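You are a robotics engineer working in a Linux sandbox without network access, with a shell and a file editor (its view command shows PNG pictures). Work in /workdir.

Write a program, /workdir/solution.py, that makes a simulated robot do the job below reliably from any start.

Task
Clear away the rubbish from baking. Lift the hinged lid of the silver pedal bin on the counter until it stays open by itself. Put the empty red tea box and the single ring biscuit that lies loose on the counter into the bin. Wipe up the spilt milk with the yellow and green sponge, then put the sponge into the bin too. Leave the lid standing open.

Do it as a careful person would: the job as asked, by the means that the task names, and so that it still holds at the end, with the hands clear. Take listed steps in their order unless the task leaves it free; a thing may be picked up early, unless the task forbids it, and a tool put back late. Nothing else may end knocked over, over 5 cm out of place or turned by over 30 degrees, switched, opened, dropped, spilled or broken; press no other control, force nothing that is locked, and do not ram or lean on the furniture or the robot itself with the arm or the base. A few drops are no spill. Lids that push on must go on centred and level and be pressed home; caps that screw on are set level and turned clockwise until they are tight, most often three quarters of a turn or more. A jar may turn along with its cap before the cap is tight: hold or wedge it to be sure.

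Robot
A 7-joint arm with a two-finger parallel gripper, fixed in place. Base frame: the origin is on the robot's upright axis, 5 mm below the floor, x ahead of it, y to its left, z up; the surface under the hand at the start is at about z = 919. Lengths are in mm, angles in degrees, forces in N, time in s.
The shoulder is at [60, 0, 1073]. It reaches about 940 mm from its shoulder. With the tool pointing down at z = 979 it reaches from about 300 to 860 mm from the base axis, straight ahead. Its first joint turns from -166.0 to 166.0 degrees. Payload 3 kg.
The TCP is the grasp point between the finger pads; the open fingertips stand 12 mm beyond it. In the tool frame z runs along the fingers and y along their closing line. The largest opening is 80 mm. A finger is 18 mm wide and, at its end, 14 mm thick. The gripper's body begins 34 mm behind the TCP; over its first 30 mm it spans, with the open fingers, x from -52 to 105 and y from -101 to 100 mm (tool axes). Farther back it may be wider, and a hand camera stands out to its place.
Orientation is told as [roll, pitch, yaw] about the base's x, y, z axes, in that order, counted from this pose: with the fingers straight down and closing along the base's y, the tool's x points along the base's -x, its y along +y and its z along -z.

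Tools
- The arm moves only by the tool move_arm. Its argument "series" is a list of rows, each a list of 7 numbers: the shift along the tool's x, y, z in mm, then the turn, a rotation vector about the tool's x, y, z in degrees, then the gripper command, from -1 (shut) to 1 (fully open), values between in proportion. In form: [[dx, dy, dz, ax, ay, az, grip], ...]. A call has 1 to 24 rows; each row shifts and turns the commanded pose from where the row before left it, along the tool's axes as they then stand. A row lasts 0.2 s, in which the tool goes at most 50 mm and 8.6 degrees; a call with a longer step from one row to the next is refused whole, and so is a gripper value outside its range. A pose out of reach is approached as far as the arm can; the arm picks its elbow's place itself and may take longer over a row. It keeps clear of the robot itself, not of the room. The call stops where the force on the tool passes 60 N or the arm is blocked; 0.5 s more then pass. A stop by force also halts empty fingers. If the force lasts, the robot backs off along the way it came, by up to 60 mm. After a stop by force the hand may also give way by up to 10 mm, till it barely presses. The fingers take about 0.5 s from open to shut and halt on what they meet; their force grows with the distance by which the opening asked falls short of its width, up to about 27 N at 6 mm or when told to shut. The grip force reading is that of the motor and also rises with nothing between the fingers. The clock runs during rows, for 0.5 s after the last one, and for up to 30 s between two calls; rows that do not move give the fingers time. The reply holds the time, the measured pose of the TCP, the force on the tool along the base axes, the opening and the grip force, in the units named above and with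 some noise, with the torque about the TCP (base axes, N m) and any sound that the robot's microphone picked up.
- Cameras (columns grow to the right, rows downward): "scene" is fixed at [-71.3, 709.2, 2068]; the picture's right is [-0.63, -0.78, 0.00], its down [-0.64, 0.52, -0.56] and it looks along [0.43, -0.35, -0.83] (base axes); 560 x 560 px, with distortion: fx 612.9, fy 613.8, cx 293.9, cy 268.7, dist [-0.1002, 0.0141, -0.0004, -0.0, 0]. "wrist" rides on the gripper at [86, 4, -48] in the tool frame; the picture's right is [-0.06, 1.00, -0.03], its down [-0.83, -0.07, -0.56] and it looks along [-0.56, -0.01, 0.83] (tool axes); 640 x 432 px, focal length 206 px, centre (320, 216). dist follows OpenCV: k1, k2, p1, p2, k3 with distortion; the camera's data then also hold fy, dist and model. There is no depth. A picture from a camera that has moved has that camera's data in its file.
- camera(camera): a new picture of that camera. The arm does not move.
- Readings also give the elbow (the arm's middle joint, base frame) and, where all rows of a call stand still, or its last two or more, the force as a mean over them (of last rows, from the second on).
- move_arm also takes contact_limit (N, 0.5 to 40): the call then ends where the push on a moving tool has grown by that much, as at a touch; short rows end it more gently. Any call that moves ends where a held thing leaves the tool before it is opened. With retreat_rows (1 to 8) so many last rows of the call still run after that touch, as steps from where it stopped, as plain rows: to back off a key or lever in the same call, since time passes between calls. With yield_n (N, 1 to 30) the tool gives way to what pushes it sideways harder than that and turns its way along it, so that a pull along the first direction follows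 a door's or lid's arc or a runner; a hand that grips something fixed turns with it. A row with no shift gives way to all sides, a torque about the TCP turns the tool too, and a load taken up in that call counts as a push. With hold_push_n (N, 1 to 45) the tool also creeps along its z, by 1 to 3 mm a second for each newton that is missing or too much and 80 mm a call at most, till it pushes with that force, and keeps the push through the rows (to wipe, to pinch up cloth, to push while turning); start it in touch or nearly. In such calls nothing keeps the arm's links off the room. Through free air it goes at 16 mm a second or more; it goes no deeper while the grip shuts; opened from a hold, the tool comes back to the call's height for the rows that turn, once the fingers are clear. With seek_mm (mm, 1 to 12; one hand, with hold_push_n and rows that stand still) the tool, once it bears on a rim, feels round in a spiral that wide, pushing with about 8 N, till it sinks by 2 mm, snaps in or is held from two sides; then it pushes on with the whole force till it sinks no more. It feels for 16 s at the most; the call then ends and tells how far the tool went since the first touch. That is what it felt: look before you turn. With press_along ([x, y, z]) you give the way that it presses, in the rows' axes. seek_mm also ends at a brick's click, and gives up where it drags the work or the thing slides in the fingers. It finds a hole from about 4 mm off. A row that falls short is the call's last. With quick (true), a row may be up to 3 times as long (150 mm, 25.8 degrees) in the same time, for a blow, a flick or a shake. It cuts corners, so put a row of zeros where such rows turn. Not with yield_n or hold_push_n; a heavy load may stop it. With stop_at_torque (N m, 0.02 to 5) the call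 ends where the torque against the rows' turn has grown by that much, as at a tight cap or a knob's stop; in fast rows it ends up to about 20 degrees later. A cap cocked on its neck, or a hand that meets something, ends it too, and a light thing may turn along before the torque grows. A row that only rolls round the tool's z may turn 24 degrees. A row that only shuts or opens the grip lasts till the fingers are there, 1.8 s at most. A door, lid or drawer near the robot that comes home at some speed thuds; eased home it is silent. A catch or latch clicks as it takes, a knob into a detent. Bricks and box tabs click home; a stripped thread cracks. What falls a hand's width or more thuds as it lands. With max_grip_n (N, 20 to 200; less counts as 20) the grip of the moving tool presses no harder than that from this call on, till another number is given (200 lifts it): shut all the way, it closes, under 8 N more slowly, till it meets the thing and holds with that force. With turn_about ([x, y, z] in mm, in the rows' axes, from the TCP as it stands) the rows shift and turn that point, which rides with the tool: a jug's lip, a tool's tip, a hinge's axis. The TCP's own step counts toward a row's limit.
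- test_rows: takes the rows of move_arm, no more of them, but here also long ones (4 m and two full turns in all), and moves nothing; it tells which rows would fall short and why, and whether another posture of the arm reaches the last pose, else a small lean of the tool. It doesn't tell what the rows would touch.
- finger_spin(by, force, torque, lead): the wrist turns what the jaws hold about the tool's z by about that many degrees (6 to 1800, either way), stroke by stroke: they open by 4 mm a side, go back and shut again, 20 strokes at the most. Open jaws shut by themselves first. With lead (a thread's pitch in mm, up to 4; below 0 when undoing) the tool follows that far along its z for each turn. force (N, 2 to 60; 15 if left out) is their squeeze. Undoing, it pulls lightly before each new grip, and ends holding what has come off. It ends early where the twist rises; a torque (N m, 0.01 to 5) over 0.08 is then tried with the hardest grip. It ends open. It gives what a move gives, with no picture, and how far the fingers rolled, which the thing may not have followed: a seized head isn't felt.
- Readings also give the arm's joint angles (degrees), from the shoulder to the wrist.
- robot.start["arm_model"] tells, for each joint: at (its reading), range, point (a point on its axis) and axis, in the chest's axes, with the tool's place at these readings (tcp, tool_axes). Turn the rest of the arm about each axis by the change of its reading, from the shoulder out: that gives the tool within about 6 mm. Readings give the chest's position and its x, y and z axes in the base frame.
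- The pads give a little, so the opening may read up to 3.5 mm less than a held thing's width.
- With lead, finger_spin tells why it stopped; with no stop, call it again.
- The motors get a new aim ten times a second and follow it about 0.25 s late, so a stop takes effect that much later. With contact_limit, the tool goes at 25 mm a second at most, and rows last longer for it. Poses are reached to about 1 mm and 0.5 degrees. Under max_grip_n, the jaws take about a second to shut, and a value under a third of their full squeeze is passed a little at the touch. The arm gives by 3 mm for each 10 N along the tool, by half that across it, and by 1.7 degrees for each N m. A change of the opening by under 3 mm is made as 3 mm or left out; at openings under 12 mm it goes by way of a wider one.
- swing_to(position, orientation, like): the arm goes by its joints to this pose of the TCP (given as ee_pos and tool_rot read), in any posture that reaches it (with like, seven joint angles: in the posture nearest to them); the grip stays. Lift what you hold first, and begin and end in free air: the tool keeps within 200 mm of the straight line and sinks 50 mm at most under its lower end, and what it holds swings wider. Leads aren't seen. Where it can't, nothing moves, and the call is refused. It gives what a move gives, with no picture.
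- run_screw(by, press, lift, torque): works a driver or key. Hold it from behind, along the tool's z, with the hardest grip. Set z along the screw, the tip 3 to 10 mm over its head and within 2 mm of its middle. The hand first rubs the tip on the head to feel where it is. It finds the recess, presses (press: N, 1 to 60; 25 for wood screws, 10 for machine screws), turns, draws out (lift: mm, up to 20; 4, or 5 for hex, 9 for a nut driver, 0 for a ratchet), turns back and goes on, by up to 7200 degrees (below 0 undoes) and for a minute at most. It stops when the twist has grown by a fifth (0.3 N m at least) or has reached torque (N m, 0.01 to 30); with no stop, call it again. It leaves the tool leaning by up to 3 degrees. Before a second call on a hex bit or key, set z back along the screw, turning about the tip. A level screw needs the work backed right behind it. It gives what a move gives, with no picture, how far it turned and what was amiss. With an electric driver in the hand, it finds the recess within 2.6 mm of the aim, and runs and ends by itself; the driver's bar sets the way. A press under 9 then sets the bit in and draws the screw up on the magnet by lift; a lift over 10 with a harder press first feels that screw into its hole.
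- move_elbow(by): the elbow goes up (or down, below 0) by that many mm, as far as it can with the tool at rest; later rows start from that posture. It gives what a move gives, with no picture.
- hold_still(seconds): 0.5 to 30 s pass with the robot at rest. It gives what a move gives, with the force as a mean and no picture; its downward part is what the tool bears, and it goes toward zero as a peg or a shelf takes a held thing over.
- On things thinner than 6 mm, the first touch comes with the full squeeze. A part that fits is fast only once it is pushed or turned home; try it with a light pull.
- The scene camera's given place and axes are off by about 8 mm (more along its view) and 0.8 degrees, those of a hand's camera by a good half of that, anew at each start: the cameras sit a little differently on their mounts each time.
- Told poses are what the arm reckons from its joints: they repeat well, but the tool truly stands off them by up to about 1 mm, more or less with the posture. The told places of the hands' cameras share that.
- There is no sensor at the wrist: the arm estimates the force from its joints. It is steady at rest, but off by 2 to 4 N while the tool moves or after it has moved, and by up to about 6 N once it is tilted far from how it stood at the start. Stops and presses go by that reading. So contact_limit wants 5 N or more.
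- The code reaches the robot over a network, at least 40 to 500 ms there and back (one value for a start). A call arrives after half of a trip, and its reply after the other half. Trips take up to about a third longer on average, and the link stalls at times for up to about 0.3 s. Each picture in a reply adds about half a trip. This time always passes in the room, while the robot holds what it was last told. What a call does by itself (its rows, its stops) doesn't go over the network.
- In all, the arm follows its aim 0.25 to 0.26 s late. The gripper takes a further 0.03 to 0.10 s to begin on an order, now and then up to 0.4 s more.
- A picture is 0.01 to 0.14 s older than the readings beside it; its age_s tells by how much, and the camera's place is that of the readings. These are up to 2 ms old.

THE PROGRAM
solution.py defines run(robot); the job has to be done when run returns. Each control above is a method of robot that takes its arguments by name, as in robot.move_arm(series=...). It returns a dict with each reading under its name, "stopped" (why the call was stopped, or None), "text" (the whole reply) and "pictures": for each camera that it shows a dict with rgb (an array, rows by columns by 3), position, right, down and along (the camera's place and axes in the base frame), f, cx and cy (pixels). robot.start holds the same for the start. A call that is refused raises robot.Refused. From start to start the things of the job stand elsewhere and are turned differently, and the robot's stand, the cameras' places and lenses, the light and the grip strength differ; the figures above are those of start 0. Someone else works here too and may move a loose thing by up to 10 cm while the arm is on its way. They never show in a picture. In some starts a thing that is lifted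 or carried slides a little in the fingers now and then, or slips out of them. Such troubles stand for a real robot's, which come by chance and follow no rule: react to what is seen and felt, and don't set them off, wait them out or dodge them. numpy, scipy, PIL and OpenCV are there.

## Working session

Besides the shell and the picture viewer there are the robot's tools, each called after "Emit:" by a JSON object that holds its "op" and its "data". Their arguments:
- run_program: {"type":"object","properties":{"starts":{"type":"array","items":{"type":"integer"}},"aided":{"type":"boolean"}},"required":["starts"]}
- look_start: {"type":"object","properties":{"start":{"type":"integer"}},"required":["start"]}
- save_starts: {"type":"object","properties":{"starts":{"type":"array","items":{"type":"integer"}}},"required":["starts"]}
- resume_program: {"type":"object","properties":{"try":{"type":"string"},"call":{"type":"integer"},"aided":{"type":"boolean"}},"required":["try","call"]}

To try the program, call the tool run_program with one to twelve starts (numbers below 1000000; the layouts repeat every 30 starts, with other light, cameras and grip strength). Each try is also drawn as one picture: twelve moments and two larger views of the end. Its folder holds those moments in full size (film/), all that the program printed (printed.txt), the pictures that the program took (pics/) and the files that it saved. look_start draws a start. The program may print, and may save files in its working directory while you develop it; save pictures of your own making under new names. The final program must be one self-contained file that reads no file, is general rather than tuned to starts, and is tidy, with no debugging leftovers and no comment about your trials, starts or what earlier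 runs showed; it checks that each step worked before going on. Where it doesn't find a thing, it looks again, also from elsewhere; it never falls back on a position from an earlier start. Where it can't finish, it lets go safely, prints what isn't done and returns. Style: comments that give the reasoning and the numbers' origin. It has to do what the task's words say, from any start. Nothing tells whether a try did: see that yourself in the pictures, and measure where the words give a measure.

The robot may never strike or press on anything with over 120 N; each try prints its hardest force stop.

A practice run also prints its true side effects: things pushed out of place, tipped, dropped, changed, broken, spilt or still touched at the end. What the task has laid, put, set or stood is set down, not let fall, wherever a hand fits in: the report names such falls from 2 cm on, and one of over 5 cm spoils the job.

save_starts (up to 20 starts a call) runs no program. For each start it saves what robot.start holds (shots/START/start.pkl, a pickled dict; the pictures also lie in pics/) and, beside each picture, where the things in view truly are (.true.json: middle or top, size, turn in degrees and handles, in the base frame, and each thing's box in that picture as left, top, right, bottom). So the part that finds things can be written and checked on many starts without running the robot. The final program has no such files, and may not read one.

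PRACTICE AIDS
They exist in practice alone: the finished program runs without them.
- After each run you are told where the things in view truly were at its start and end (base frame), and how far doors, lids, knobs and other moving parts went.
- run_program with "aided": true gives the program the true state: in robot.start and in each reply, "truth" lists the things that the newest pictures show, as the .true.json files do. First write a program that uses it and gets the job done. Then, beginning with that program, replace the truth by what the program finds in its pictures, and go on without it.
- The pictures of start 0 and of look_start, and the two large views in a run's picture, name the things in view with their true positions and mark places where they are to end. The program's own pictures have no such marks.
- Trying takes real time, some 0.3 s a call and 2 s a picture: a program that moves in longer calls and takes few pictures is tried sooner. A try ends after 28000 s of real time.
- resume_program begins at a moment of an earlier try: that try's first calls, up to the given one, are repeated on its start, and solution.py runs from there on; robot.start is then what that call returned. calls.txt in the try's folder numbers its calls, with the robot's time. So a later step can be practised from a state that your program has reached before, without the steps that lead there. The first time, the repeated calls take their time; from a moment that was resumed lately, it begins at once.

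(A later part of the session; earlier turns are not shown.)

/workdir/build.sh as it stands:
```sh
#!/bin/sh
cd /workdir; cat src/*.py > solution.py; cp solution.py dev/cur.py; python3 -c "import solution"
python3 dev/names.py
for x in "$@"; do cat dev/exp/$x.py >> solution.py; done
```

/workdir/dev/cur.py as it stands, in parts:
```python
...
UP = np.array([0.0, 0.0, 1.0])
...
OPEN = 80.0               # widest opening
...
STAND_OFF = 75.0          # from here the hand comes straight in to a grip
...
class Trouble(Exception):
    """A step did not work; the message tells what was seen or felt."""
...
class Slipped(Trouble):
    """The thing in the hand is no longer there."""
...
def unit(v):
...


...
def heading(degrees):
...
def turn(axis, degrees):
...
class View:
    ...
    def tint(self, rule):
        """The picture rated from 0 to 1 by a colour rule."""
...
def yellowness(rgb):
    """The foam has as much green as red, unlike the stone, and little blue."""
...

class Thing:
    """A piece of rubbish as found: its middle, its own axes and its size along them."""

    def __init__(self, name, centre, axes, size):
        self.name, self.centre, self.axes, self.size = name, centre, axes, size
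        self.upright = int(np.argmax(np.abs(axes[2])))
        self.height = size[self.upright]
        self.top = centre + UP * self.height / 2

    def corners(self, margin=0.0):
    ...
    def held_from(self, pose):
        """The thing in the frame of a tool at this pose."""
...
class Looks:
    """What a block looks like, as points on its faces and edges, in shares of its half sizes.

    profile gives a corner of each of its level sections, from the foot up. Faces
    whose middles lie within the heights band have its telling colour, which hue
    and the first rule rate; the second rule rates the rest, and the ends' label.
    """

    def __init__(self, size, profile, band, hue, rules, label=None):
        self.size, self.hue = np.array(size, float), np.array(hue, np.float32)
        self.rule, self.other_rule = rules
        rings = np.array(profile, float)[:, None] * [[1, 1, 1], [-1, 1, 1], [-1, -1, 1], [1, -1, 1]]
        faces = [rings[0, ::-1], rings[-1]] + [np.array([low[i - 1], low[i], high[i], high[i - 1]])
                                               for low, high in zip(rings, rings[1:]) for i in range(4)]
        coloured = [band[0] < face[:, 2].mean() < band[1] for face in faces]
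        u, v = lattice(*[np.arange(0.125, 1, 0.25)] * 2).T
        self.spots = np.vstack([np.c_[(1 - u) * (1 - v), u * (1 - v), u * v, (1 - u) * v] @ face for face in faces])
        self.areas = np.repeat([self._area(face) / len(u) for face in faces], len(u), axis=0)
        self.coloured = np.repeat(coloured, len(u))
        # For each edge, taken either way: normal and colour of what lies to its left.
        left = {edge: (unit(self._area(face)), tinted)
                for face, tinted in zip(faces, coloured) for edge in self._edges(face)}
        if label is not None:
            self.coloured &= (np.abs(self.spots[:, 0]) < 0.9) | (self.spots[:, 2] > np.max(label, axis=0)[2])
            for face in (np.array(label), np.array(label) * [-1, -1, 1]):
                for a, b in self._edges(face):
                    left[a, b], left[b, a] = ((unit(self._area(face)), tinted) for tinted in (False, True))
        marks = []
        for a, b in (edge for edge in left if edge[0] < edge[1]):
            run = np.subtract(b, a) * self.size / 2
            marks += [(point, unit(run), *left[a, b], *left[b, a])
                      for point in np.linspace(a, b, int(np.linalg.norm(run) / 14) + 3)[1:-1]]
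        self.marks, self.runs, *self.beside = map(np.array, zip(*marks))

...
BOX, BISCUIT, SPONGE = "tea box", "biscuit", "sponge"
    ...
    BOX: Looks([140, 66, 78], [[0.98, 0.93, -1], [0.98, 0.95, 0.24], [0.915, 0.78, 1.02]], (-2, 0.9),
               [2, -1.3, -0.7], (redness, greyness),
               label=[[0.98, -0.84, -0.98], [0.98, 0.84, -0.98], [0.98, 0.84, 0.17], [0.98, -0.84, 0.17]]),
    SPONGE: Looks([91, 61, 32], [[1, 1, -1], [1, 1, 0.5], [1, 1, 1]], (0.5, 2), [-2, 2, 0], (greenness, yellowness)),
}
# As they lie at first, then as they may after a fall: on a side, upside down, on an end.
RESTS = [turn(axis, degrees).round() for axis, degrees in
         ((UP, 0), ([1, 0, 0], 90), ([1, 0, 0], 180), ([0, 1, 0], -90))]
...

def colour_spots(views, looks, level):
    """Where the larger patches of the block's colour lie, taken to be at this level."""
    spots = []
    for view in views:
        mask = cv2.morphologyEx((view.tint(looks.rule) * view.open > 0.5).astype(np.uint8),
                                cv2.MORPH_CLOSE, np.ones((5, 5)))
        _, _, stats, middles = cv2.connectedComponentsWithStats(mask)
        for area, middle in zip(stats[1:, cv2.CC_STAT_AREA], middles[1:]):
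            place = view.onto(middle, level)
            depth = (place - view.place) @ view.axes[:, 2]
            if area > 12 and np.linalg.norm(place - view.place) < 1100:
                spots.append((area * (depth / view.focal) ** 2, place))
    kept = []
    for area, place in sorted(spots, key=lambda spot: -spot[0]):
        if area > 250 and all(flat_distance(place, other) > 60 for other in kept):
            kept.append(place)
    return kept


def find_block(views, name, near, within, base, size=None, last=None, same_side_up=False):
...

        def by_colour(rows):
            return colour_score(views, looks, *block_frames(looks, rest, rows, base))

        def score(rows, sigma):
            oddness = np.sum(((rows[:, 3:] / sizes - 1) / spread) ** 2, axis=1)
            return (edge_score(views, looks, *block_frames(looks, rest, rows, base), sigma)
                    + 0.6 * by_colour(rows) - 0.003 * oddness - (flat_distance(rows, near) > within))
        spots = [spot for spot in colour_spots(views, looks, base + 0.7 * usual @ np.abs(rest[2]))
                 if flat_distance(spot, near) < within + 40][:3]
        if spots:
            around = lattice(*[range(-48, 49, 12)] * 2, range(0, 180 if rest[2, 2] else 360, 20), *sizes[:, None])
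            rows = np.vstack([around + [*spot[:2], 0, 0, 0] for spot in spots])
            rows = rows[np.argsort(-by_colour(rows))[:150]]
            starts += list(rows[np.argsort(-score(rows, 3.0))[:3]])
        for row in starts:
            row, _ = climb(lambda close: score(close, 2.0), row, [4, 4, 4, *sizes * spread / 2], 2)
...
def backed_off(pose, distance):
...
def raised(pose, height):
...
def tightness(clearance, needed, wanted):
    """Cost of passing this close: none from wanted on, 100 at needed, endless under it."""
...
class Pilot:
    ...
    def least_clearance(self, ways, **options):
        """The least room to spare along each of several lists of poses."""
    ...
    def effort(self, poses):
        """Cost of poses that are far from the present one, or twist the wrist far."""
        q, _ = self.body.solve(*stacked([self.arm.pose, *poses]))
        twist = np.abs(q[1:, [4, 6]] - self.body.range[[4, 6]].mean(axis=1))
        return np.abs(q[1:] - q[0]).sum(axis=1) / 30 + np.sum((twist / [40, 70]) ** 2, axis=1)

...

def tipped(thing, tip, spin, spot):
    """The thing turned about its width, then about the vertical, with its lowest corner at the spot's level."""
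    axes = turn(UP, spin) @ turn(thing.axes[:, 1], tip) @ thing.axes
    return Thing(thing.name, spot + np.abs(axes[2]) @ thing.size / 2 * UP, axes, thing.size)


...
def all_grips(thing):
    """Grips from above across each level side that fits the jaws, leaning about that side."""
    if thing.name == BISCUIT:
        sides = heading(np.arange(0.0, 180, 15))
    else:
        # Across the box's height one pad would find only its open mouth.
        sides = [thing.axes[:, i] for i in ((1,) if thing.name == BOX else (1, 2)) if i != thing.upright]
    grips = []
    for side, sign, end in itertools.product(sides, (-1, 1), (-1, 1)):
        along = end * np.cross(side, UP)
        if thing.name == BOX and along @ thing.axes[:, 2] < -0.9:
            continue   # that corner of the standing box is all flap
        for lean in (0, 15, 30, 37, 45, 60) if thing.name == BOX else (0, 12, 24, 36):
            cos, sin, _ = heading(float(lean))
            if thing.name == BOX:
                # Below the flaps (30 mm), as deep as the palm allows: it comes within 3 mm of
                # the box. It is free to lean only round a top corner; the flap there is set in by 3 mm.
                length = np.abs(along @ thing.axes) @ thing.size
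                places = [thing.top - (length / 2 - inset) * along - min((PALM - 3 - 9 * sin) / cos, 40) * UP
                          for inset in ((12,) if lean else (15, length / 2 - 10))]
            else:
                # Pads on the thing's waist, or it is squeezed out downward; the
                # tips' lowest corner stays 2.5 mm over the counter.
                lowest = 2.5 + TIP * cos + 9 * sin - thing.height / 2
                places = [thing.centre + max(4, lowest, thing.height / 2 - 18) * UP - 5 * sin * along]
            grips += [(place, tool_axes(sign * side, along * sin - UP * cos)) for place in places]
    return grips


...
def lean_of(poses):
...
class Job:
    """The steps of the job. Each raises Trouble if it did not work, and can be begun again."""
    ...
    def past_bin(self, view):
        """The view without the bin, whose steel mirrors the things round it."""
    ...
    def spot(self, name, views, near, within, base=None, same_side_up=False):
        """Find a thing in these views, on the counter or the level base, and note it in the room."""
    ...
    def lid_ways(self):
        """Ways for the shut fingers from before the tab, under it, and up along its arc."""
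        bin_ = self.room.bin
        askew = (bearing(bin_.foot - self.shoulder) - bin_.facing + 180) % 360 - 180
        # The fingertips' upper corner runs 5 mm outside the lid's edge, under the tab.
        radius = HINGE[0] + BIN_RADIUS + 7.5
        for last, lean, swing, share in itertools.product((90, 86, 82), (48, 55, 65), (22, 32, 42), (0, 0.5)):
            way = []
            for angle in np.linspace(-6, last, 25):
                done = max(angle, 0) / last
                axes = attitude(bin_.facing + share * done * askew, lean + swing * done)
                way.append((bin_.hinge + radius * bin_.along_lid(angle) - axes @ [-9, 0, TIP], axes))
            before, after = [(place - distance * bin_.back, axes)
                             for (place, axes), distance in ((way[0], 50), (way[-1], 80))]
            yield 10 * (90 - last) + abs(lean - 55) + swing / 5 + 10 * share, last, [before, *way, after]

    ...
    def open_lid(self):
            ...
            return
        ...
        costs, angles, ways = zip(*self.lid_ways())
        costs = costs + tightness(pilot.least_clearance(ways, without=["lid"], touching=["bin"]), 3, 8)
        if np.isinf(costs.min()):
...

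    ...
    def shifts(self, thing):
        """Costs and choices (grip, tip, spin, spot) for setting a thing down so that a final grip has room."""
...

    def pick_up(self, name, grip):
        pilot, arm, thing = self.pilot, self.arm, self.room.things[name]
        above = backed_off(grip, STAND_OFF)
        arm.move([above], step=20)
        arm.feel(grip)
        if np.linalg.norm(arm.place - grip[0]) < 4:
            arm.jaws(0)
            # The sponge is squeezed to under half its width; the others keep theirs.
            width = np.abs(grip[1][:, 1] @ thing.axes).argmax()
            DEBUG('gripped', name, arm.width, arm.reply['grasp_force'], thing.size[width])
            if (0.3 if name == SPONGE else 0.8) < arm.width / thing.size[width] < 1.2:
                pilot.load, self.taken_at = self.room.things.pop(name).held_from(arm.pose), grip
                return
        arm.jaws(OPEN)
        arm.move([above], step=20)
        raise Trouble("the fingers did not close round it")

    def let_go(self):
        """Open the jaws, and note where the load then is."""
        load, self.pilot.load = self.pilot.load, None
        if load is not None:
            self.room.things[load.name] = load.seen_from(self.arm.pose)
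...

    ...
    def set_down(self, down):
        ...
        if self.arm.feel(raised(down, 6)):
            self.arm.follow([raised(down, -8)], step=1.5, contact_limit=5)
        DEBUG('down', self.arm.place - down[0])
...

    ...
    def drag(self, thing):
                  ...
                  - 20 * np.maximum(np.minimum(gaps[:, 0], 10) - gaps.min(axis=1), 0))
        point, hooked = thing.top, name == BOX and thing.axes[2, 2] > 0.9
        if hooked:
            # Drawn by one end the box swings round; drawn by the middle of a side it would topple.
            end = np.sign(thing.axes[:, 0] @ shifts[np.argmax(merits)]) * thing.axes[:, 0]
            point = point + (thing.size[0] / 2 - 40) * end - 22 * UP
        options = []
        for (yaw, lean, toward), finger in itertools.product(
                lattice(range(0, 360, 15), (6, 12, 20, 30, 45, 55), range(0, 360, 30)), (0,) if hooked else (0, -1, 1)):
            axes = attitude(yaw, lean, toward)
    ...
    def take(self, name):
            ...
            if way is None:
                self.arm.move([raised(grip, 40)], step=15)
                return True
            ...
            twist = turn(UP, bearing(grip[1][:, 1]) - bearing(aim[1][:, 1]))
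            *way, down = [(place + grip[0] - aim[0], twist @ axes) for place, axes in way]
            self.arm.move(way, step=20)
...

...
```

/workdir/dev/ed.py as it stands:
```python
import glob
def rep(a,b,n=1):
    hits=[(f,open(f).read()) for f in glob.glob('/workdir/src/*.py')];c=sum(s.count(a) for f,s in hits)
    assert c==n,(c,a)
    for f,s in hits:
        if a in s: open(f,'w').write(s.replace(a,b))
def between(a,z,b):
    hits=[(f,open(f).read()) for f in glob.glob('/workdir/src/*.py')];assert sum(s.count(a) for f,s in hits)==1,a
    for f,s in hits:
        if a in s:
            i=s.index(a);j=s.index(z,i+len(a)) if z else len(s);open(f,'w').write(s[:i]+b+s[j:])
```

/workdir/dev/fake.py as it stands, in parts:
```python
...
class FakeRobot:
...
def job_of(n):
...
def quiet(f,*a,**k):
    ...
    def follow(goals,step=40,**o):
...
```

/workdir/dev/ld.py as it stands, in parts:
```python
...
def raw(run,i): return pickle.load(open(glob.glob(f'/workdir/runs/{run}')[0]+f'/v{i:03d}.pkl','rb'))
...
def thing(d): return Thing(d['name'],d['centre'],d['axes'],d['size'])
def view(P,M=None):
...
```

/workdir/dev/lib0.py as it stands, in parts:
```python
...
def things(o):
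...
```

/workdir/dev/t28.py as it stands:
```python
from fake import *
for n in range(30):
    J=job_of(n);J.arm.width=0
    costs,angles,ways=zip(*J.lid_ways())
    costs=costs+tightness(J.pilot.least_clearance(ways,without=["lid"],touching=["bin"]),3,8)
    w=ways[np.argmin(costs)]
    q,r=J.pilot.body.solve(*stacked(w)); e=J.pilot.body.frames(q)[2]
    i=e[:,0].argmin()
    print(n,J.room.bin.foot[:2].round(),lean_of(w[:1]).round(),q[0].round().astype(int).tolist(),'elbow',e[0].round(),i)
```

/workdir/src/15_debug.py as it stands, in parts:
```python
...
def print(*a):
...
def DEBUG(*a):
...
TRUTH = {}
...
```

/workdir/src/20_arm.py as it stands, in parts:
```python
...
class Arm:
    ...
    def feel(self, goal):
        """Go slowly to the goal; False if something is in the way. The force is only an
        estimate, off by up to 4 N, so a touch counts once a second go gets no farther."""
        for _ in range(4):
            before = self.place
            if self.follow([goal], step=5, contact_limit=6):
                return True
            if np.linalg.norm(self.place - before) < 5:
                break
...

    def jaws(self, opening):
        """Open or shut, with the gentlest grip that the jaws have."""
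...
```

View /workdir/runs/037_start31/film.png

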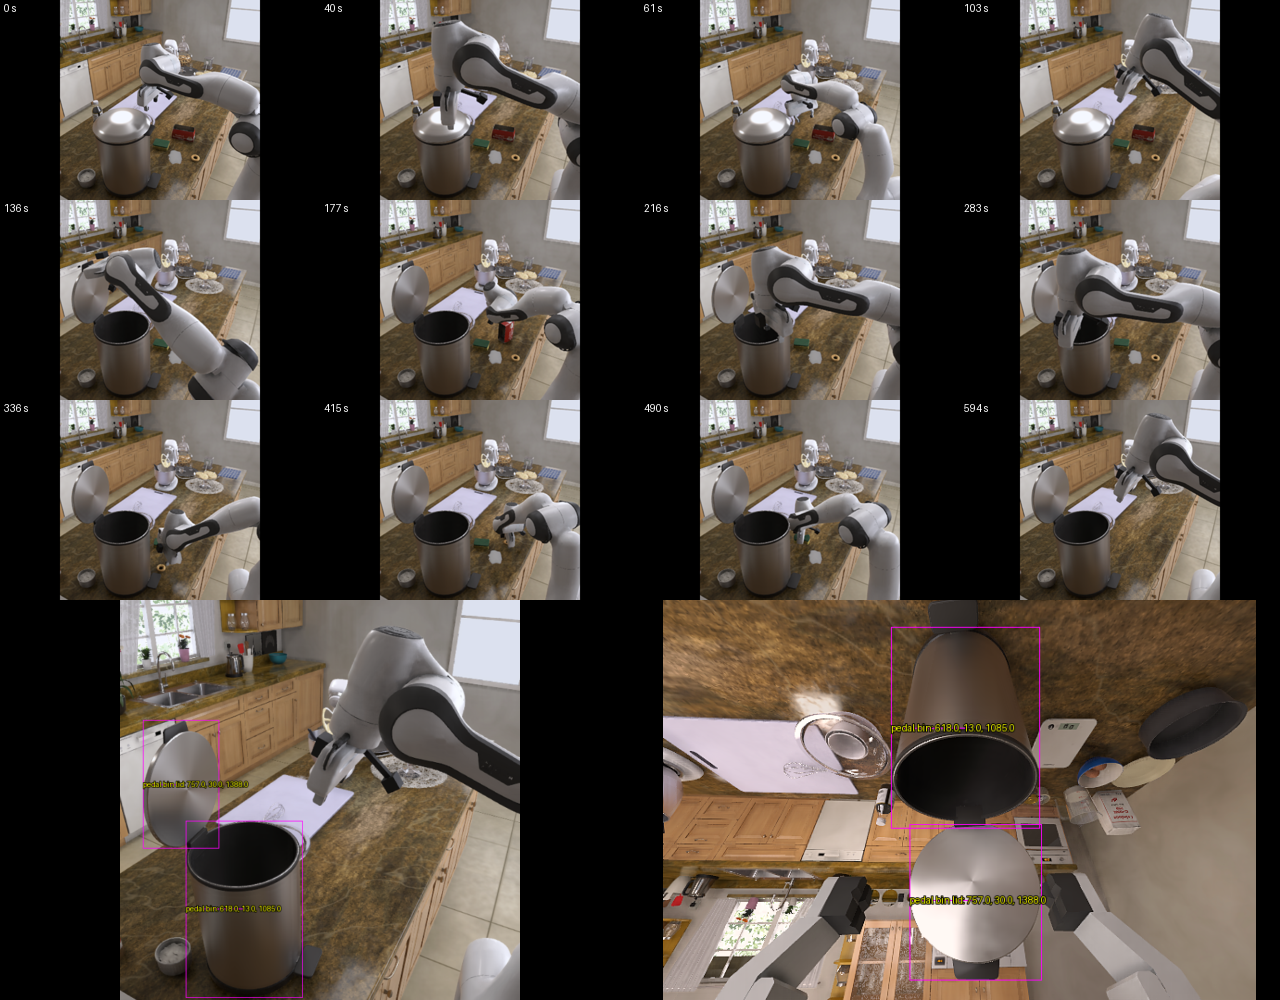

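```bash
cd /workdir/dev && python3 - <<'EOF'
from ed import *
rep('''        for _ in range(4):
            before = self.place
            if self.follow([goal], step=5, contact_limit=6):
                return True
            if np.linalg.norm(self.place - before) < 5:''','''        for go in range(4):
            before = self.place
            if self.follow([goal], step=5, contact_limit=6):
                return True
            if go and np.linalg.norm(self.place - before) < 5:''')
# folded postures
rep('''        """Cost of poses that are far from the present one, or twist the wrist far."""''',
    '''        """Cost of poses that are far from the present one, twist the wrist far or fold the arm tightly."""''')
rep('''        return np.abs(q[1:] - q[0]).sum(axis=1) / 30 + np.sum((twist / [40, 70]) ** 2, axis=1)''',
'''        return (np.abs(q[1:] - q[0]).sum(axis=1) / 30 + np.sum((twist / [40, 70]) ** 2, axis=1)
                + 3 * np.maximum(q[1:, 3] - 155, 0))''')
rep('''        costs = costs + tightness(pilot.least_clearance(ways, without=["lid"], touching=["bin"]), 3, 8)''',
'''        costs = (costs + tightness(pilot.least_clearance(ways, without=["lid"], touching=["bin"]), 3, 8)
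                 + pilot.effort([way[0] for way in ways]))''')
rep('''((way[0], 50), (way[-1], 80))''','''((way[0], 40), (way[-1], 80))''')
# sponge seeds
rep('''class Thing:
    """A piece''','''def foaminess(rgb):
    """Some stone is as yellow as the foam, but not as bright."""
    return yellowness(rgb) * (rgb[..., 1] > 1.25 * np.median(rgb[..., 1]))


class Thing:
    """A piece''')
rep('''    and the first rule rate; the second rule rates the rest, and the ends' label.
''','''    and the first rule rate; the second rule rates the rest, and the ends' label.
    The third finds the block when it has fallen over.
''')
rep('''self.rule, self.other_rule = rules''','''self.rule, self.other_rule, self.fallen_rule = rules''')
rep('''(redness, greyness),''','''(redness, greyness, redness),''')
rep('''(0.5, 2), [-2, 2, 0], (greenness, yellowness)),''','''(0.5, 2), [-2, 2, 0],
                  (greenness, yellowness, foaminess)),''')
rep('''def colour_spots(views, looks, level):
    """Where the larger patches of the block's colour lie, taken to be at this level."""''','''def colour_spots(views, rule, level):
    """Where the larger patches of a colour lie, taken to be at this level."""''')
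rep('''(view.tint(looks.rule) * view.open > 0.5)''','''(view.tint(rule) * view.open > 0.5)''')
rep('''        spots = [spot for spot in colour_spots(views, looks, base + 0.7 * usual @ np.abs(rest[2]))''',
'''        rule = looks.rule if rest is RESTS[0] else looks.fallen_rule
        spots = [spot for spot in colour_spots(views, rule, base + 0.7 * usual @ np.abs(rest[2]))''')
# sponge on its side
rep('''    """The thing turned about its width, then about the vertical, with its lowest corner at the spot's level."""
    axes = turn(UP, spin) @ turn(thing.axes[:, 1], tip) @ thing.axes''','''    """The thing turned about the side that is gripped, then about the vertical,
    with its lowest corner at the spot's level."""
    axes = turn(UP, spin) @ turn(grip_side(thing), tip) @ thing.axes''')
rep('''def tipped(thing''','''def grip_side(thing):
    """The direction in which the jaws span a block: its width or, if that is upright, its height."""
    return thing.axes[:, 2 if thing.upright == 1 else 1]


def tipped(thing''')
rep('''    if thing.name == BISCUIT:
        sides = heading(np.arange(0.0, 180, 15))
    else:
        # Across the box's height one pad would find only its open mouth.
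        sides = [thing.axes[:, i] for i in ((1,) if thing.name == BOX else (1, 2)) if i != thing.upright]
''','''    if thing.name == BOX and thing.upright == 1:
        return []   # its height is too much for the jaws, and one pad would find only its open mouth
    sides = heading(np.arange(0.0, 180, 15)) if thing.name == BISCUIT else [grip_side(thing)]
''')
rep('''    """Grips from above across each level side that fits the jaws, leaning about that side."""''','''    """Grips from above, upright or leaning about their closing line."""''')
# drag
rep('''        point, hooked = thing.top, name == BOX and thing.axes[2, 2] > 0.9
        if hooked:
            # Drawn by one end the box swings round; drawn by the middle of a side it would topple.
            end = np.sign(thing.axes[:, 0] @ shifts[np.argmax(merits)]) * thing.axes[:, 0]
            point = point + (thing.size[0] / 2 - 40) * end - 22 * UP
''','''        point, hooked = thing.top, name == BOX and thing.axes[2, 2] > 0.9
        if hooked:
            # It is drawn by its leading end, and as much lengthwise as can be: sideways it would topple.
            merits -= 80 * (unit(shifts) @ thing.axes[:, 1]) ** 4
            end = np.sign(thing.axes[:, 0] @ shifts[np.argmax(merits)]) * thing.axes[:, 0]
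            merits[shifts @ end < 0] = -np.inf
            point = point + (thing.size[0] / 2 - 30) * end - 22 * UP
''')
EOF
cd ..; ./build.sh; cd dev; python3 t28.py | awk '{print $1,$4,$5,$6,$7,$8,$9,$10}' | tr '\n' ';'; cat > t29.py <<'EOF'
from fake import *
r=sys.argv[1];name={'s':SPONGE,'b':BOX}[sys.argv[2]];ids=list(map(int,sys.argv[3:]))
J,P=quiet(job_at,r,13);cur.TRUTH.update(raw(r,ids[0])['truth']);J.room.things.pop(name)
V=[J.past_bin(view(raw(r,i),J.mount)) for i in ids]
c=np.array(cur.TRUTH[name]['centre']);print(cur.TRUTH[name])
for v in [[x] for x in V]+[V]:
    t=J.spot(name,v,c+[60,60,0],300);print(t and t.axes[2].round(1))
EOF
echo; python3 t29.py 037_start32 s 50 51;python3 t29.py 037_start32 s 53 54 55
```

```text
0 [48.] [64, -46, 0, 153, 0, 25,;1 [55.] [-1, -61, 0, 165, 19, 23,;2 [55.] [56, -43, 0, 152, -42, 22,;3 [55.] [87, -27, 0, 136, -59, 51,;4 [48.] [51, -48, 0, 155, 5, 25,;5 [48.] [51, -42, 0, 151, -13, 24,;6 [55.] [-2, -67, 0, 166, 10, 26,;7 [55.] [52, -20, 0, 132, -60, 36,;8 [55.] [80, -29, 0, 140, -53, 27,;9 [55.] [54, -44, 0, 155, 32, 16,;10 [55.] [79, -31, 0, 146, 42, 15,;11 [55.] [59, -51, 0, 160, -10, 17,;12 640.] [55.] [102, -35, 0, 145, -56,;13 [55.] [57, -45, 0, 154, -46, 25,;14 [55.] [61, -60, 0, 164, 2, 21,;15 [55.] [90, -28, 0, 137, -60, 49,;16 [48.] [-7, -40, 0, 152, 9, 21,;17 [55.] [48, -40, 0, 153, 32, 15,;18 [55.] [61, -32, 0, 142, -55, 32,;19 [48.] [4, -47, 0, 155, 18, 25,;20 [55.] [66, -54, 0, 157, -47, 35,;21 [48.] [45, -46, 0, 154, -10, 24,;22 [48.] [53, -38, 0, 149, -19, 23,;23 [48.] [9, -44, 0, 153, -2, 23,;24 [48.] [44, -45, 0, 154, -4, 22,;25 [55.] [49, -41, 0, 149, 53, 34,;26 [55.] [58, -45, 0, 156, -25, 16,;27 662.] [55.] [96, -35, 0, 145, -47,;28 [55.] [63, -56, 0, 158, -38, 31,;29 [55.] [105, -7, 0, 113, -58, 66,;
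{'name': 'sponge', 'centre': [555.0, 243.0, 933.0], 'corners': [[583.0, 289.0, 946.0], [523.0, 286.0, 946.0], [527.0, 197.0, 946.0], [587.0, 199.0, 946.0]], 'top_z': 948.0}
  # sponge 0.56 [0.56, 0.35, 0.28]
  # ERR sponge [-2.57, -0.39, 0.41]  2 None
[ 0.  0. -1.]
  # sponge 0.77 [0.77, 0.37, 0.28]
  # ERR sponge [-2.21, -1.46, 0.38]  2 None
[ 0.  0. -1.]
  # sponge 0.69 [0.69, 0.37, 0.26]
  # ERR sponge [-2.21, -1.46, 0.4]  2 None
[ 0.  0. -1.]
{'name': 'sponge', 'centre': [555.0, 243.0, 933.0], 'corners': [[583.0, 289.0, 946.0], [523.0, 286.0, 946.0], [527.0, 197.0, 946.0], [587.0, 199.0, 946.0]], 'top_z': 948.0}
  # sponge 0.64 [0.64, 0.48, 0.44]
  # ERR sponge [-1.82, 1.5, 0.38]  2 None
[ 0.  0. -1.]
  # sponge 0.61 [0.61, 0.36, 0.3]
  # ERR sponge [0.15, 1.06, 0.4]  2 None
[ 0.  0. -1.]
  # sponge 0.6 [0.6, 0.28, 0.35]
  # ERR sponge [-0.35, -1.94, 0.4]  2 None
[ 0.  0. -1.]
  # sponge 0.62 [0.62, 0.35, 0.29]
  # ERR sponge [-0.32, -1.0, 0.36]  2 None
[ 0.  0. -1.]
```

```bash
cd /workdir/dev && sed -i 's/touching=\["bin"\]),3,8)/touching=["bin"]),3,8)+J.pilot.effort([w[0] for w in ways])/; s/print(n,.*/print(n,angles[np.argmin(costs)],lean_of(w[:1]).round(),lean_of(w[-1:]).round(),q[0,[1,3,5]].round().astype(int).tolist(),end="; ")/' t28.py && python3 t28.py; python3 -c "
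from fake import *
print(job_of(0).pilot.body.range)"
```

```text
0 90 [48.] [70.] [-46, 153, 25]; 1 90 [48.] [70.] [-59, 160, 32]; 2 90 [55.] [77.] [-43, 152, 22]; 3 90 [55.] [77.] [-27, 136, 51]; 4 90 [48.] [70.] [-48, 155, 25]; 5 90 [48.] [70.] [-42, 151, 24]; 6 90 [48.] [70.] [-64, 161, 36]; 7 90 [55.] [87.] [-20, 132, 36]; 8 90 [55.] [77.] [-29, 140, 27]; 9 90 [55.] [77.] [-44, 155, 16]; 10 90 [55.] [77.] [-31, 146, 15]; 11 90 [48.] [70.] [-50, 155, 27]; 12 90 [55.] [77.] [-35, 145, 35]; 13 90 [55.] [77.] [-45, 154, 25]; 14 90 [48.] [70.] [-58, 159, 31]; 15 90 [55.] [77.] [-28, 137, 49]; 16 90 [48.] [70.] [-40, 152, 21]; 17 90 [55.] [77.] [-40, 153, 15]; 18 90 [55.] [77.] [-32, 142, 32]; 19 90 [48.] [70.] [-47, 155, 25]; 20 90 [55.] [77.] [-54, 157, 35]; 21 90 [48.] [70.] [-46, 154, 24]; 22 90 [48.] [70.] [-38, 149, 23]; 23 90 [48.] [70.] [-44, 153, 23]; 24 90 [48.] [70.] [-45, 154, 22]; 25 90 [55.] [77.] [-41, 149, 34]; 26 90 [55.] [77.] [-45, 156, 16]; 27 90 [55.] [77.] [-35, 145, 23]; 28 90 [48.] [70.] [-54, 155, 38]; 29 90 [55.] [87.] [-7, 113, 66]; [[-125.  125.]
 [ -99.   99.]
 [-164.  164.]
 [   6.  174.]
 [-164.  164.]
 [ -33.  179.]
 [-209.  119.]]
```

```bash
cd /workdir/dev && python3 - <<'EOF'
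from ed import *
between('''    def pick_up(self, name, grip):''','''    def let_go(self):''','''    def pick_up(self, name, grip):
        """Come in to the grip and shut the jaws; their opening tells whether they hold the thing."""
        pilot, arm, thing = self.pilot, self.arm, self.room.things[name]
        above = backed_off(grip, STAND_OFF)
        arm.move([above], step=20)
        if not arm.feel(grip):
            arm.move([backed_off(arm.pose, 3)])
        # After a fall it may lie on a board, which the hand then meets a little early.
        if np.linalg.norm(arm.place - grip[0]) < (20 if name in self.lost else 6):
            arm.jaws(0)
            # The sponge is squeezed to under half its width; the others keep theirs.
            width = thing.size[np.abs(grip[1][:, 1] @ thing.axes).argmax()]
            DEBUG('gripped', name, arm.width, arm.reply['grasp_force'], width, arm.place - grip[0])
            if (0.3 if name == SPONGE else 0.8) < arm.width / width < 1.2:
                pilot.load, self.taken_at = self.room.things.pop(name).held_from(grip), arm.pose
                return
        arm.jaws(OPEN)
        arm.move([above], step=20)
        raise Trouble("the fingers did not close round it")

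''')
rep('''self.arm.follow([raised(down, -8)], step=1.5, contact_limit=5)''','''self.arm.follow([raised(down, -20)], step=1.5, contact_limit=5)''')
rep('''                self.arm.move([raised(grip, 40)], step=15)''','''                self.arm.move([raised(self.arm.pose, 40)], step=15)''')
rep('''(place + grip[0] - aim[0], twist @ axes)''','''(place + self.arm.place - aim[0], twist @ axes)''')
EOF
cd ..; cat > dev/exp/dropbin.py <<'EOF'


# dev only: the box is let go over the bin's mouth
import random, os
_R = random.Random(os.urandom(8))
_LEFT = {BOX: 1}
_put = Job.put_in_bin
def put_in_bin(self):
    name = self.pilot.load.name
    if _LEFT.get(name):
        _LEFT[name] -= 1
        move = self.arm.move
        def cut(goals, **o):
            move(goals, **o)
            if o.get('step') == 22:
                self.arm.move = move
                DEBUG('INJECT drop', name, self.arm.place - self.room.bin.foot, lean_of([self.arm.pose]))
                self.arm.jaws(OPEN)
                raise Slipped('injected drop')
        self.arm.move = cut
    return _put(self)
Job.put_in_bin = put_in_bin
EOF
./build.sh dropbin
```

```text
(no output)
```

Emit:
{"op": "run_program", "data": {"starts": [36,34,35,38], "aided": true}}

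```text
start 36: the program ran to its end; ended at 321 s after 134 calls; force stops 0; side effects: sponge was dropped, not set down; sponge was let fall 8 cm into its place; picture: runs/038_start36/film.png
truly, at the start (base frame, mm): pedal bin lid middle [597.0, 2.0, 1286.0], turned to -0.0 degrees (shut 0.0, open 94.0); ring biscuit middle [581.0, -371.0, 929.0], turned 164.0 degrees; pedal bin middle [598.0, 2.0, 1095.0], turned -87.0 degrees; tea box middle [596.0, -675.0, 960.0], turned 163.0 degrees; sponge middle [401.0, -429.0, 939.0]; pedal middle [449.0, -7.0, 961.0], turned to -0.0 degrees (shut 0.0, open 6.0)
truly, at the end (base frame, mm): pedal bin lid middle [738.0, 10.0, 1397.0], turned to 90.3 degrees (shut 0.0, open 94.0); pedal bin middle [599.0, 2.0, 1095.0], turned -87.0 degrees; tea box middle [618.0, -18.0, 980.0], turned -58.0 degrees; sponge middle [613.0, -12.0, 1030.0]
truly, parts that move: pedal bin lid turns from 0 (shut) to 94 (open) degrees: -0 at the start, -0 to 90.3 on the way, 90.3 at the end; pedal turns from 0 (shut) to 6 (open) degrees: -0 at the start, -0 to -0 on the way, -0 at the end; spice drawer slides from 0 (shut) to 380 (open) mm: 0 at the start, 0 to 0 on the way, 0 at the end; kitchen scale tare button slides from 0 (shut) to 2 (open) mm: -0 at the start, -0 to -0 on the way, -0 at the end
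  trouble: injected drop

start 34: the program ran to its end; ended at 346 s after 149 calls; force stops 0; side effects: none; picture: runs/038_start34/film.png
truly, at the start (base frame, mm): pedal bin lid middle [432.0, 483.0, 1279.0], turned to -0.0 degrees (shut 0.0, open 94.0); ring biscuit middle [668.0, 246.0, 923.0], turned -39.0 degrees; pedal bin middle [433.0, 484.0, 1089.0], turned -36.0 degrees; tea box middle [776.0, -3.0, 956.0], turned -145.0 degrees; sponge middle [708.0, 91.0, 932.0]
truly, at the end (base frame, mm): pedal bin lid middle [514.0, 597.0, 1391.0], turned to 90.1 degrees (shut 0.0, open 94.0); pedal bin middle [433.0, 484.0, 1089.0], turned -36.0 degrees; sponge middle [443.0, 508.0, 1108.0]
truly, parts that move: pedal bin lid turns from 0 (shut) to 94 (open) degrees: -0 at the start, -0 to 90.1 on the way, 90.1 at the end; pedal turns from 0 (shut) to 6 (open) degrees: -0 at the start, -0 to -0 on the way, -0 at the end; spice drawer slides from 0 (shut) to 380 (open) mm: 0 at the start, 0 to 0 on the way, 0 at the end
  trouble: injected drop

start 35: the program ran to its end; ended at 366 s after 169 calls; force stops 0; side effects: sponge was let fall 4 cm into its place; picture: runs/038_start35/film.png
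truly, at the start (base frame, mm): pedal bin lid middle [478.0, 478.0, 1279.0], turned to -0.0 degrees (shut 0.0, open 94.0); ring biscuit middle [642.0, 223.0, 922.0], turned 49.0 degrees; pedal bin middle [478.0, 479.0, 1088.0], turned -46.0 degrees; tea box middle [765.0, -115.0, 953.0], turned 39.0 degrees; sponge middle [644.0, 86.0, 932.0]
truly, at the end (base frame, mm): pedal bin lid middle [579.0, 575.0, 1391.0], turned to 89.8 degrees (shut 0.0, open 94.0); pedal bin middle [478.0, 479.0, 1088.0], turned -46.0 degrees; tea box middle [478.0, 448.0, 977.0], turned 67.0 degrees
truly, parts that move: pedal bin lid turns from 0 (shut) to 94 (open) degrees: -0 at the start, -0 to 89.8 on the way, 89.8 at the end; pedal turns from 0 (shut) to 6 (open) degrees: -0 at the start, -0 to -0 on the way, -0 at the end; kitchen scale tare button slides from 0 (shut) to 2 (open) mm: -0 at the start, -0 to -0 on the way, -0 at the end; spice drawer slides from 0 (shut) to 380 (open) mm: 0 at the start, 0 to 0 on the way, 0 at the end; napkin drawer slides from 0 (shut) to 380 (open) mm: 0 at the start, 0 to 0 on the way, 0 at the end
  trouble: injected drop
  trouble: it is not seen
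NOT DONE: put the tea box into the bin: it is not seen

start 38: the program ran to its end; ended at 372 s after 133 calls; force stops 0; side effects: none; picture: runs/038_start38/film.png
truly, at the start (base frame, mm): pedal bin lid middle [273.0, 652.0, 1282.0], turned to -0.0 degrees (shut 0.0, open 94.0); ring biscuit middle [426.0, 206.0, 926.0], turned -169.0 degrees; pedal bin middle [274.0, 653.0, 1092.0], turned -36.0 degrees; tea box middle [671.0, 135.0, 957.0], turned -126.0 degrees; sponge middle [194.0, 298.0, 935.0]
truly, at the end (base frame, mm): pedal bin lid middle [357.0, 766.0, 1394.0], turned to 90.4 degrees (shut 0.0, open 94.0); pedal bin middle [274.0, 653.0, 1092.0], turned -36.0 degrees; tea box middle [245.0, 656.0, 1019.0], turned -50.0 degrees; sponge middle [253.0, 647.0, 1123.0]
truly, parts that move: pedal bin lid turns from 0 (shut) to 94 (open) degrees: -0 at the start, -0 to 90.4 on the way, 90.4 at the end; pedal turns from 0 (shut) to 6 (open) degrees: -0 at the start, -0 to -0 on the way, -0 at the end; spice drawer slides from 0 (shut) to 380 (open) mm: 0 at the start, 0 to 0 on the way, 0 at the end
  trouble: injected drop
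```

```bash
cd /workdir && python3 dev/sum.py '038*'; grep -H "INJECT\|release\|  ! " runs/038*/log.txt | grep -v "row [5-9]: the force\|row 1[0-9]: the force" | cut -c1-150 | sed 's/runs.038_//;s/.log.txt//'; grep -A14 "injected" runs/038_start35/log.txt | cut -c1-120; cd dev; python3 ld.py 4 0.6 038_start35:19-20 038_start36:18-19 038_start36:25-26 038_start36:33-36 038_start35:55-56
```

```text
038_start34 Gt Gt L[0,0,24] v20thud <v20trouble: injected drop> Gb Gb L[19,42,162] Gs T0.0 L[10,26,179]
038_start35 Gt Gt L[0,0,24] v18thud <v18trouble: injected drop> v20:none v26:none v28:none v34:none v36:none <v36trouble: it is not seen> <v36NOT DONE: put the tea box into the bin: it is not seen> Gb L[0,0,24] v41thud v43:none Gs T0.0 L[0,0,24] v53sponge[4.43, 11.66, -73.31]
038_start36 Gt Gt L[0,0,24] v18thud <v18trouble: injected drop> v20tea[25.11, 12.58, -45.25] Gb L[51,-26,91] v27:none Gs T0.0 L[51,-26,91]
038_start38 Gt Gt L[0,0,24] v18thud <v18trouble: injected drop> Gb L[-29,-8,178] Gs T0.0 L[-23,-6,194]
start34:  # release [-1.53, 11.9, 199.0, 45.0, 0.0, 0.0] landing [0.0, 0.0, 24.0] -81.11
start34:  # INJECT drop tea box [-26.0, -19.73, 527.75] [30.06]
start34:  ! 184.8 [406.2, 462.2, 1444.3] 79.5 ['heard: thud']
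start34:  # release [9.97, 25.9, 202.0, 7.5, 6.75, 0.0] landing [19.03, 41.58, 161.65] -125.95
start34:  # release [9.5, 21.67, 202.0, 12.5, 2.62, -0.75] landing [10.0, 26.0, 178.65] -7.8
start35:  ! 139.6 [748.8, -64.5, 1054.1] 69.2 ['stopped in row 3: the force on the tool changed by as much as was asked; the commande
start35:  # release [-1.04, -0.1, 199.0, 18.75, 0.0, 0.0] landing [0.0, 0.0, 24.0] -71.74
start35:  # INJECT drop tea box [-29.77, -32.62, 536.77] [30.44]
start35:  ! 167.0 [448.3, 445.2, 1452.1] 79.8 ['heard: thud']
start35:  # release [0.9, 1.04, 162.25, -30.0, -3.75, 12.38] landing [0.0, 0.0, 24.0] -823.48
start35:  ! 278.7 [479.1, 479.4, 1077.7] 80.1 ['heard: thud']
start35:  # release [1.54, 0.1, 163.0, -32.5, -3.75, 12.0] landing [0.0, 0.0, 24.0] -746.96
start36:  ! 146.5 [508.4, -512.6, 1054.1] 65.9 ['stopped in row 4: the force on the tool changed by as much as was asked; the command
start36:  # release [-0.0, 1.04, 199.0, 15.0, 0.0, 0.0] landing [0.0, 0.0, 24.0] -102.82
start36:  # INJECT drop tea box [-22.07, 1.83, 511.55] [15.0]
start36:  ! 175.9 [576.5, 3.6, 1433.3] 79.4 ['heard: thud']
start36:  # release [29.04, -19.5, 176.5, -41.25, 3.0, -1.12] landing [51.17, -25.71, 91.01] -590.47
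start36:  ! 221.1 [626.3, -18.2, 1117.2] 43.0 ['stopped in row 23: the force on the tool changed by as much as was asked; the command
start36:  ! 222.2 [627.1, -17.8, 1117.1] 43.0 ['stopped in row 3: the force on the tool changed by as much as was asked; the commande
start36:  # release [29.04, -19.5, 176.5, -41.25, 3.0, -1.12] landing [51.17, -25.71, 91.01] -547.73
start36:  ! 305.9 [626.4, -16.9, 1117.6] 25.0 ['stopped in row 24: the force on the tool changed by as much as was asked; the command
start36:  ! 307.1 [626.5, -17.1, 1116.1] 25.0 ['stopped in row 3: the force on the tool changed by as much as was asked; the commande
start38:  ! 159.9 [629.9, 116.8, 1059.6] 70.0 ['stopped in row 4: the force on the tool changed by as much as was asked; the commande
start38:  # release [-3.4, -0.24, 199.0, 41.25, 0.0, 0.0] landing [0.0, 0.0, 24.0] -83.03
start38:  # INJECT drop tea box [-16.75, -41.48, 537.18] [30.19]
start38:  ! 194.2 [258.9, 611.1, 1456.0] 79.9 ['heard: thud']
start38:  # release [-23.9, -5.24, 194.5, 117.5, -1.5, 3.38] landing [-29.04, -7.91, 177.52] -16.38
start38:  # release [-21.26, -5.4, 217.0, 122.5, -0.38, 1.5] landing [-23.0, -6.0, 193.84] -5.24
  trouble: injected drop
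  # view 19 174.2 [18.0, 3.4, 32.4, 83.3, -2.1, 87.8, 1.7]
  # view 20 175.3 [17.9, 3.1, 32.4, 83.7, -1.8, 87.7, 0.9]
  # tea box 0 [0, 0, 0]
  # ERR tea box none; true [478.0, 448.0, 977.0]
  # view 21 179.2 [28.1, -14.0, 37.3, 73.9, 4.2, 128.1, -23.7]
  # view 22 182.3 [22.7, 12.4, 33.2, 46.4, -11.1, 134.7, -11.0]
  # view 23 185.7 [-1.4, -10.6, 11.5, 74.1, 5.4, 128.4, 12.5]
  # view 24 188.7 [-15.2, 11.4, -1.9, 45.6, 4.0, 134.6, 15.3]
  # view 25 191.5 [-26.6, -11.2, -13.2, 74.5, -5.5, 127.8, -12.1]
  # view 26 194.6 [-48.8, 12.9, -33.7, 45.9, 3.2, 134.6, -20.9]
  # tea box 0 [0, 0, 0]
  # ERR tea box none; true [478.0, 448.0, 977.0]
  # view 27 204.6 [20.8, 3.5, 29.2, 83.7, -2.0, 87.5, 1.0]
  # view 28 205.8 [20.9, 3.3, 29.3, 83.2, -1.8, 88.1, 1.4]Traceback (most recent call last):
  File "/workdir/dev/ld.py", line 25, in <module>
    for i in range(int(lo),int(hi or lo)+1): ims.append(bgr(raw(r,i),f"{r.split('start')[-1]}:{i}"))
                                                            ~~~^^^^^
  File "/workdir/dev/ld.py", line 7, in raw
    def raw(run,i): return pickle.load(open(glob.glob(f'/workdir/runs/{run}')[0]+f'/v{i:03d}.pkl','rb'))
                                       ~~~~^^^^^^^^^^^^^^^^^^^^^^^^^^^^^^^^^^^^^^^^^^^^^^^^^^^^^^^^^^^^
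FileNotFoundError: [Errno 2] No such file or directory: '/workdir/runs/038_start35/v055.pkl'
```

View /workdir/view/m.png

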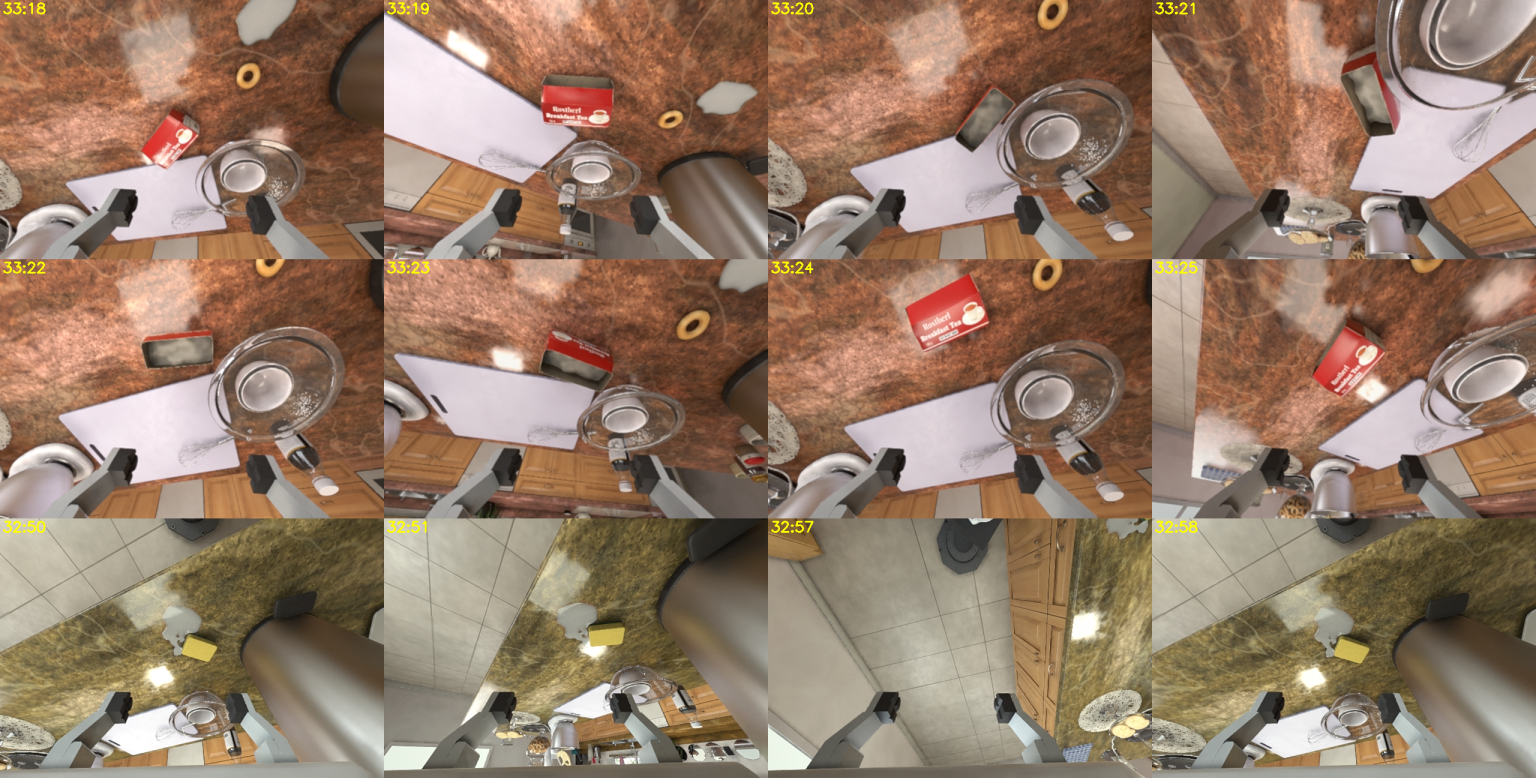

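```bash
cd /workdir/dev; python3 ld.py 4 0.6 038_start35:19-20 038_start35:42-43 038_start36:19-20 038_start36:26-27; grep -B1 -A3 "305.9\|221.1" ../runs/038_start36/log.txt | cut -c1-130;  python3 - <<'EOF'
import pickle
for r in ('038_start35','038_start36'):
    P=pickle.load(open(f'/workdir/runs/{r}/v020.pkl','rb'));print(P['truth']['tea box'])
EOF
```

```text
  # view 24 211.8 [-19.0, -4.4, 15.2, 92.8, 4.6, 80.1, 36.5] load off [0.8, -0.7, 2.3] 12 43.7 16.2
  ! 221.1 [626.3, -18.2, 1117.2] 43.0 ['stopped in row 23: the force on the tool changed by as much as was asked; the commanded po
  ! 222.2 [627.1, -17.8, 1117.1] 43.0 ['stopped in row 3: the force on the tool changed by as much as was asked; the commanded pos
  # view 25 222.2 [-17.5, 1.2, 14.8, 110.5, 3.1, 67.5, 37.0] load off [0.4, 0.1, 1.4] 3 43.0 16.8
  # view 26 226.3 [-17.1, -1.3, 14.1, 98.3, 3.6, 79.4, 37.4]
--
  # view 34 296.2 [-5.3, -4.2, 2.1, 92.9, 4.0, 80.5, 37.2] load off [-0.6, -0.1, 2.7] None 25.0 14.7
  ! 305.9 [626.4, -16.9, 1117.6] 25.0 ['stopped in row 24: the force on the tool changed by as much as was asked; the commanded po
  ! 307.1 [626.5, -17.1, 1116.1] 25.0 ['stopped in row 3: the force on the tool changed by as much as was asked; the commanded pos
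  # view 35 307.1 [-4.8, 0.9, 2.3, 111.0, 3.1, 67.0, 37.4] load off [-0.3, 0.3, -1.9] None 25.0 16.5
  # view 36 311.4 [-4.9, -1.1, 2.0, 98.0, 3.2, 79.9, 37.3]
{'name': 'tea box', 'centre': [478.0, 448.0, 977.0], 'size': [149.0, 70.0, 73.0], 'yaw': 67.0, 'tilt': 0, 'foot_top_z': [940.0, 1013.0]}
{'name': 'tea box', 'centre': [634.0, -30.0, 1025.0], 'size': [142.0, 67.0, 74.0], 'yaw': -73.0, 'tilt': 90, 'foot_top_z': [946.0, 1103.0]}
```

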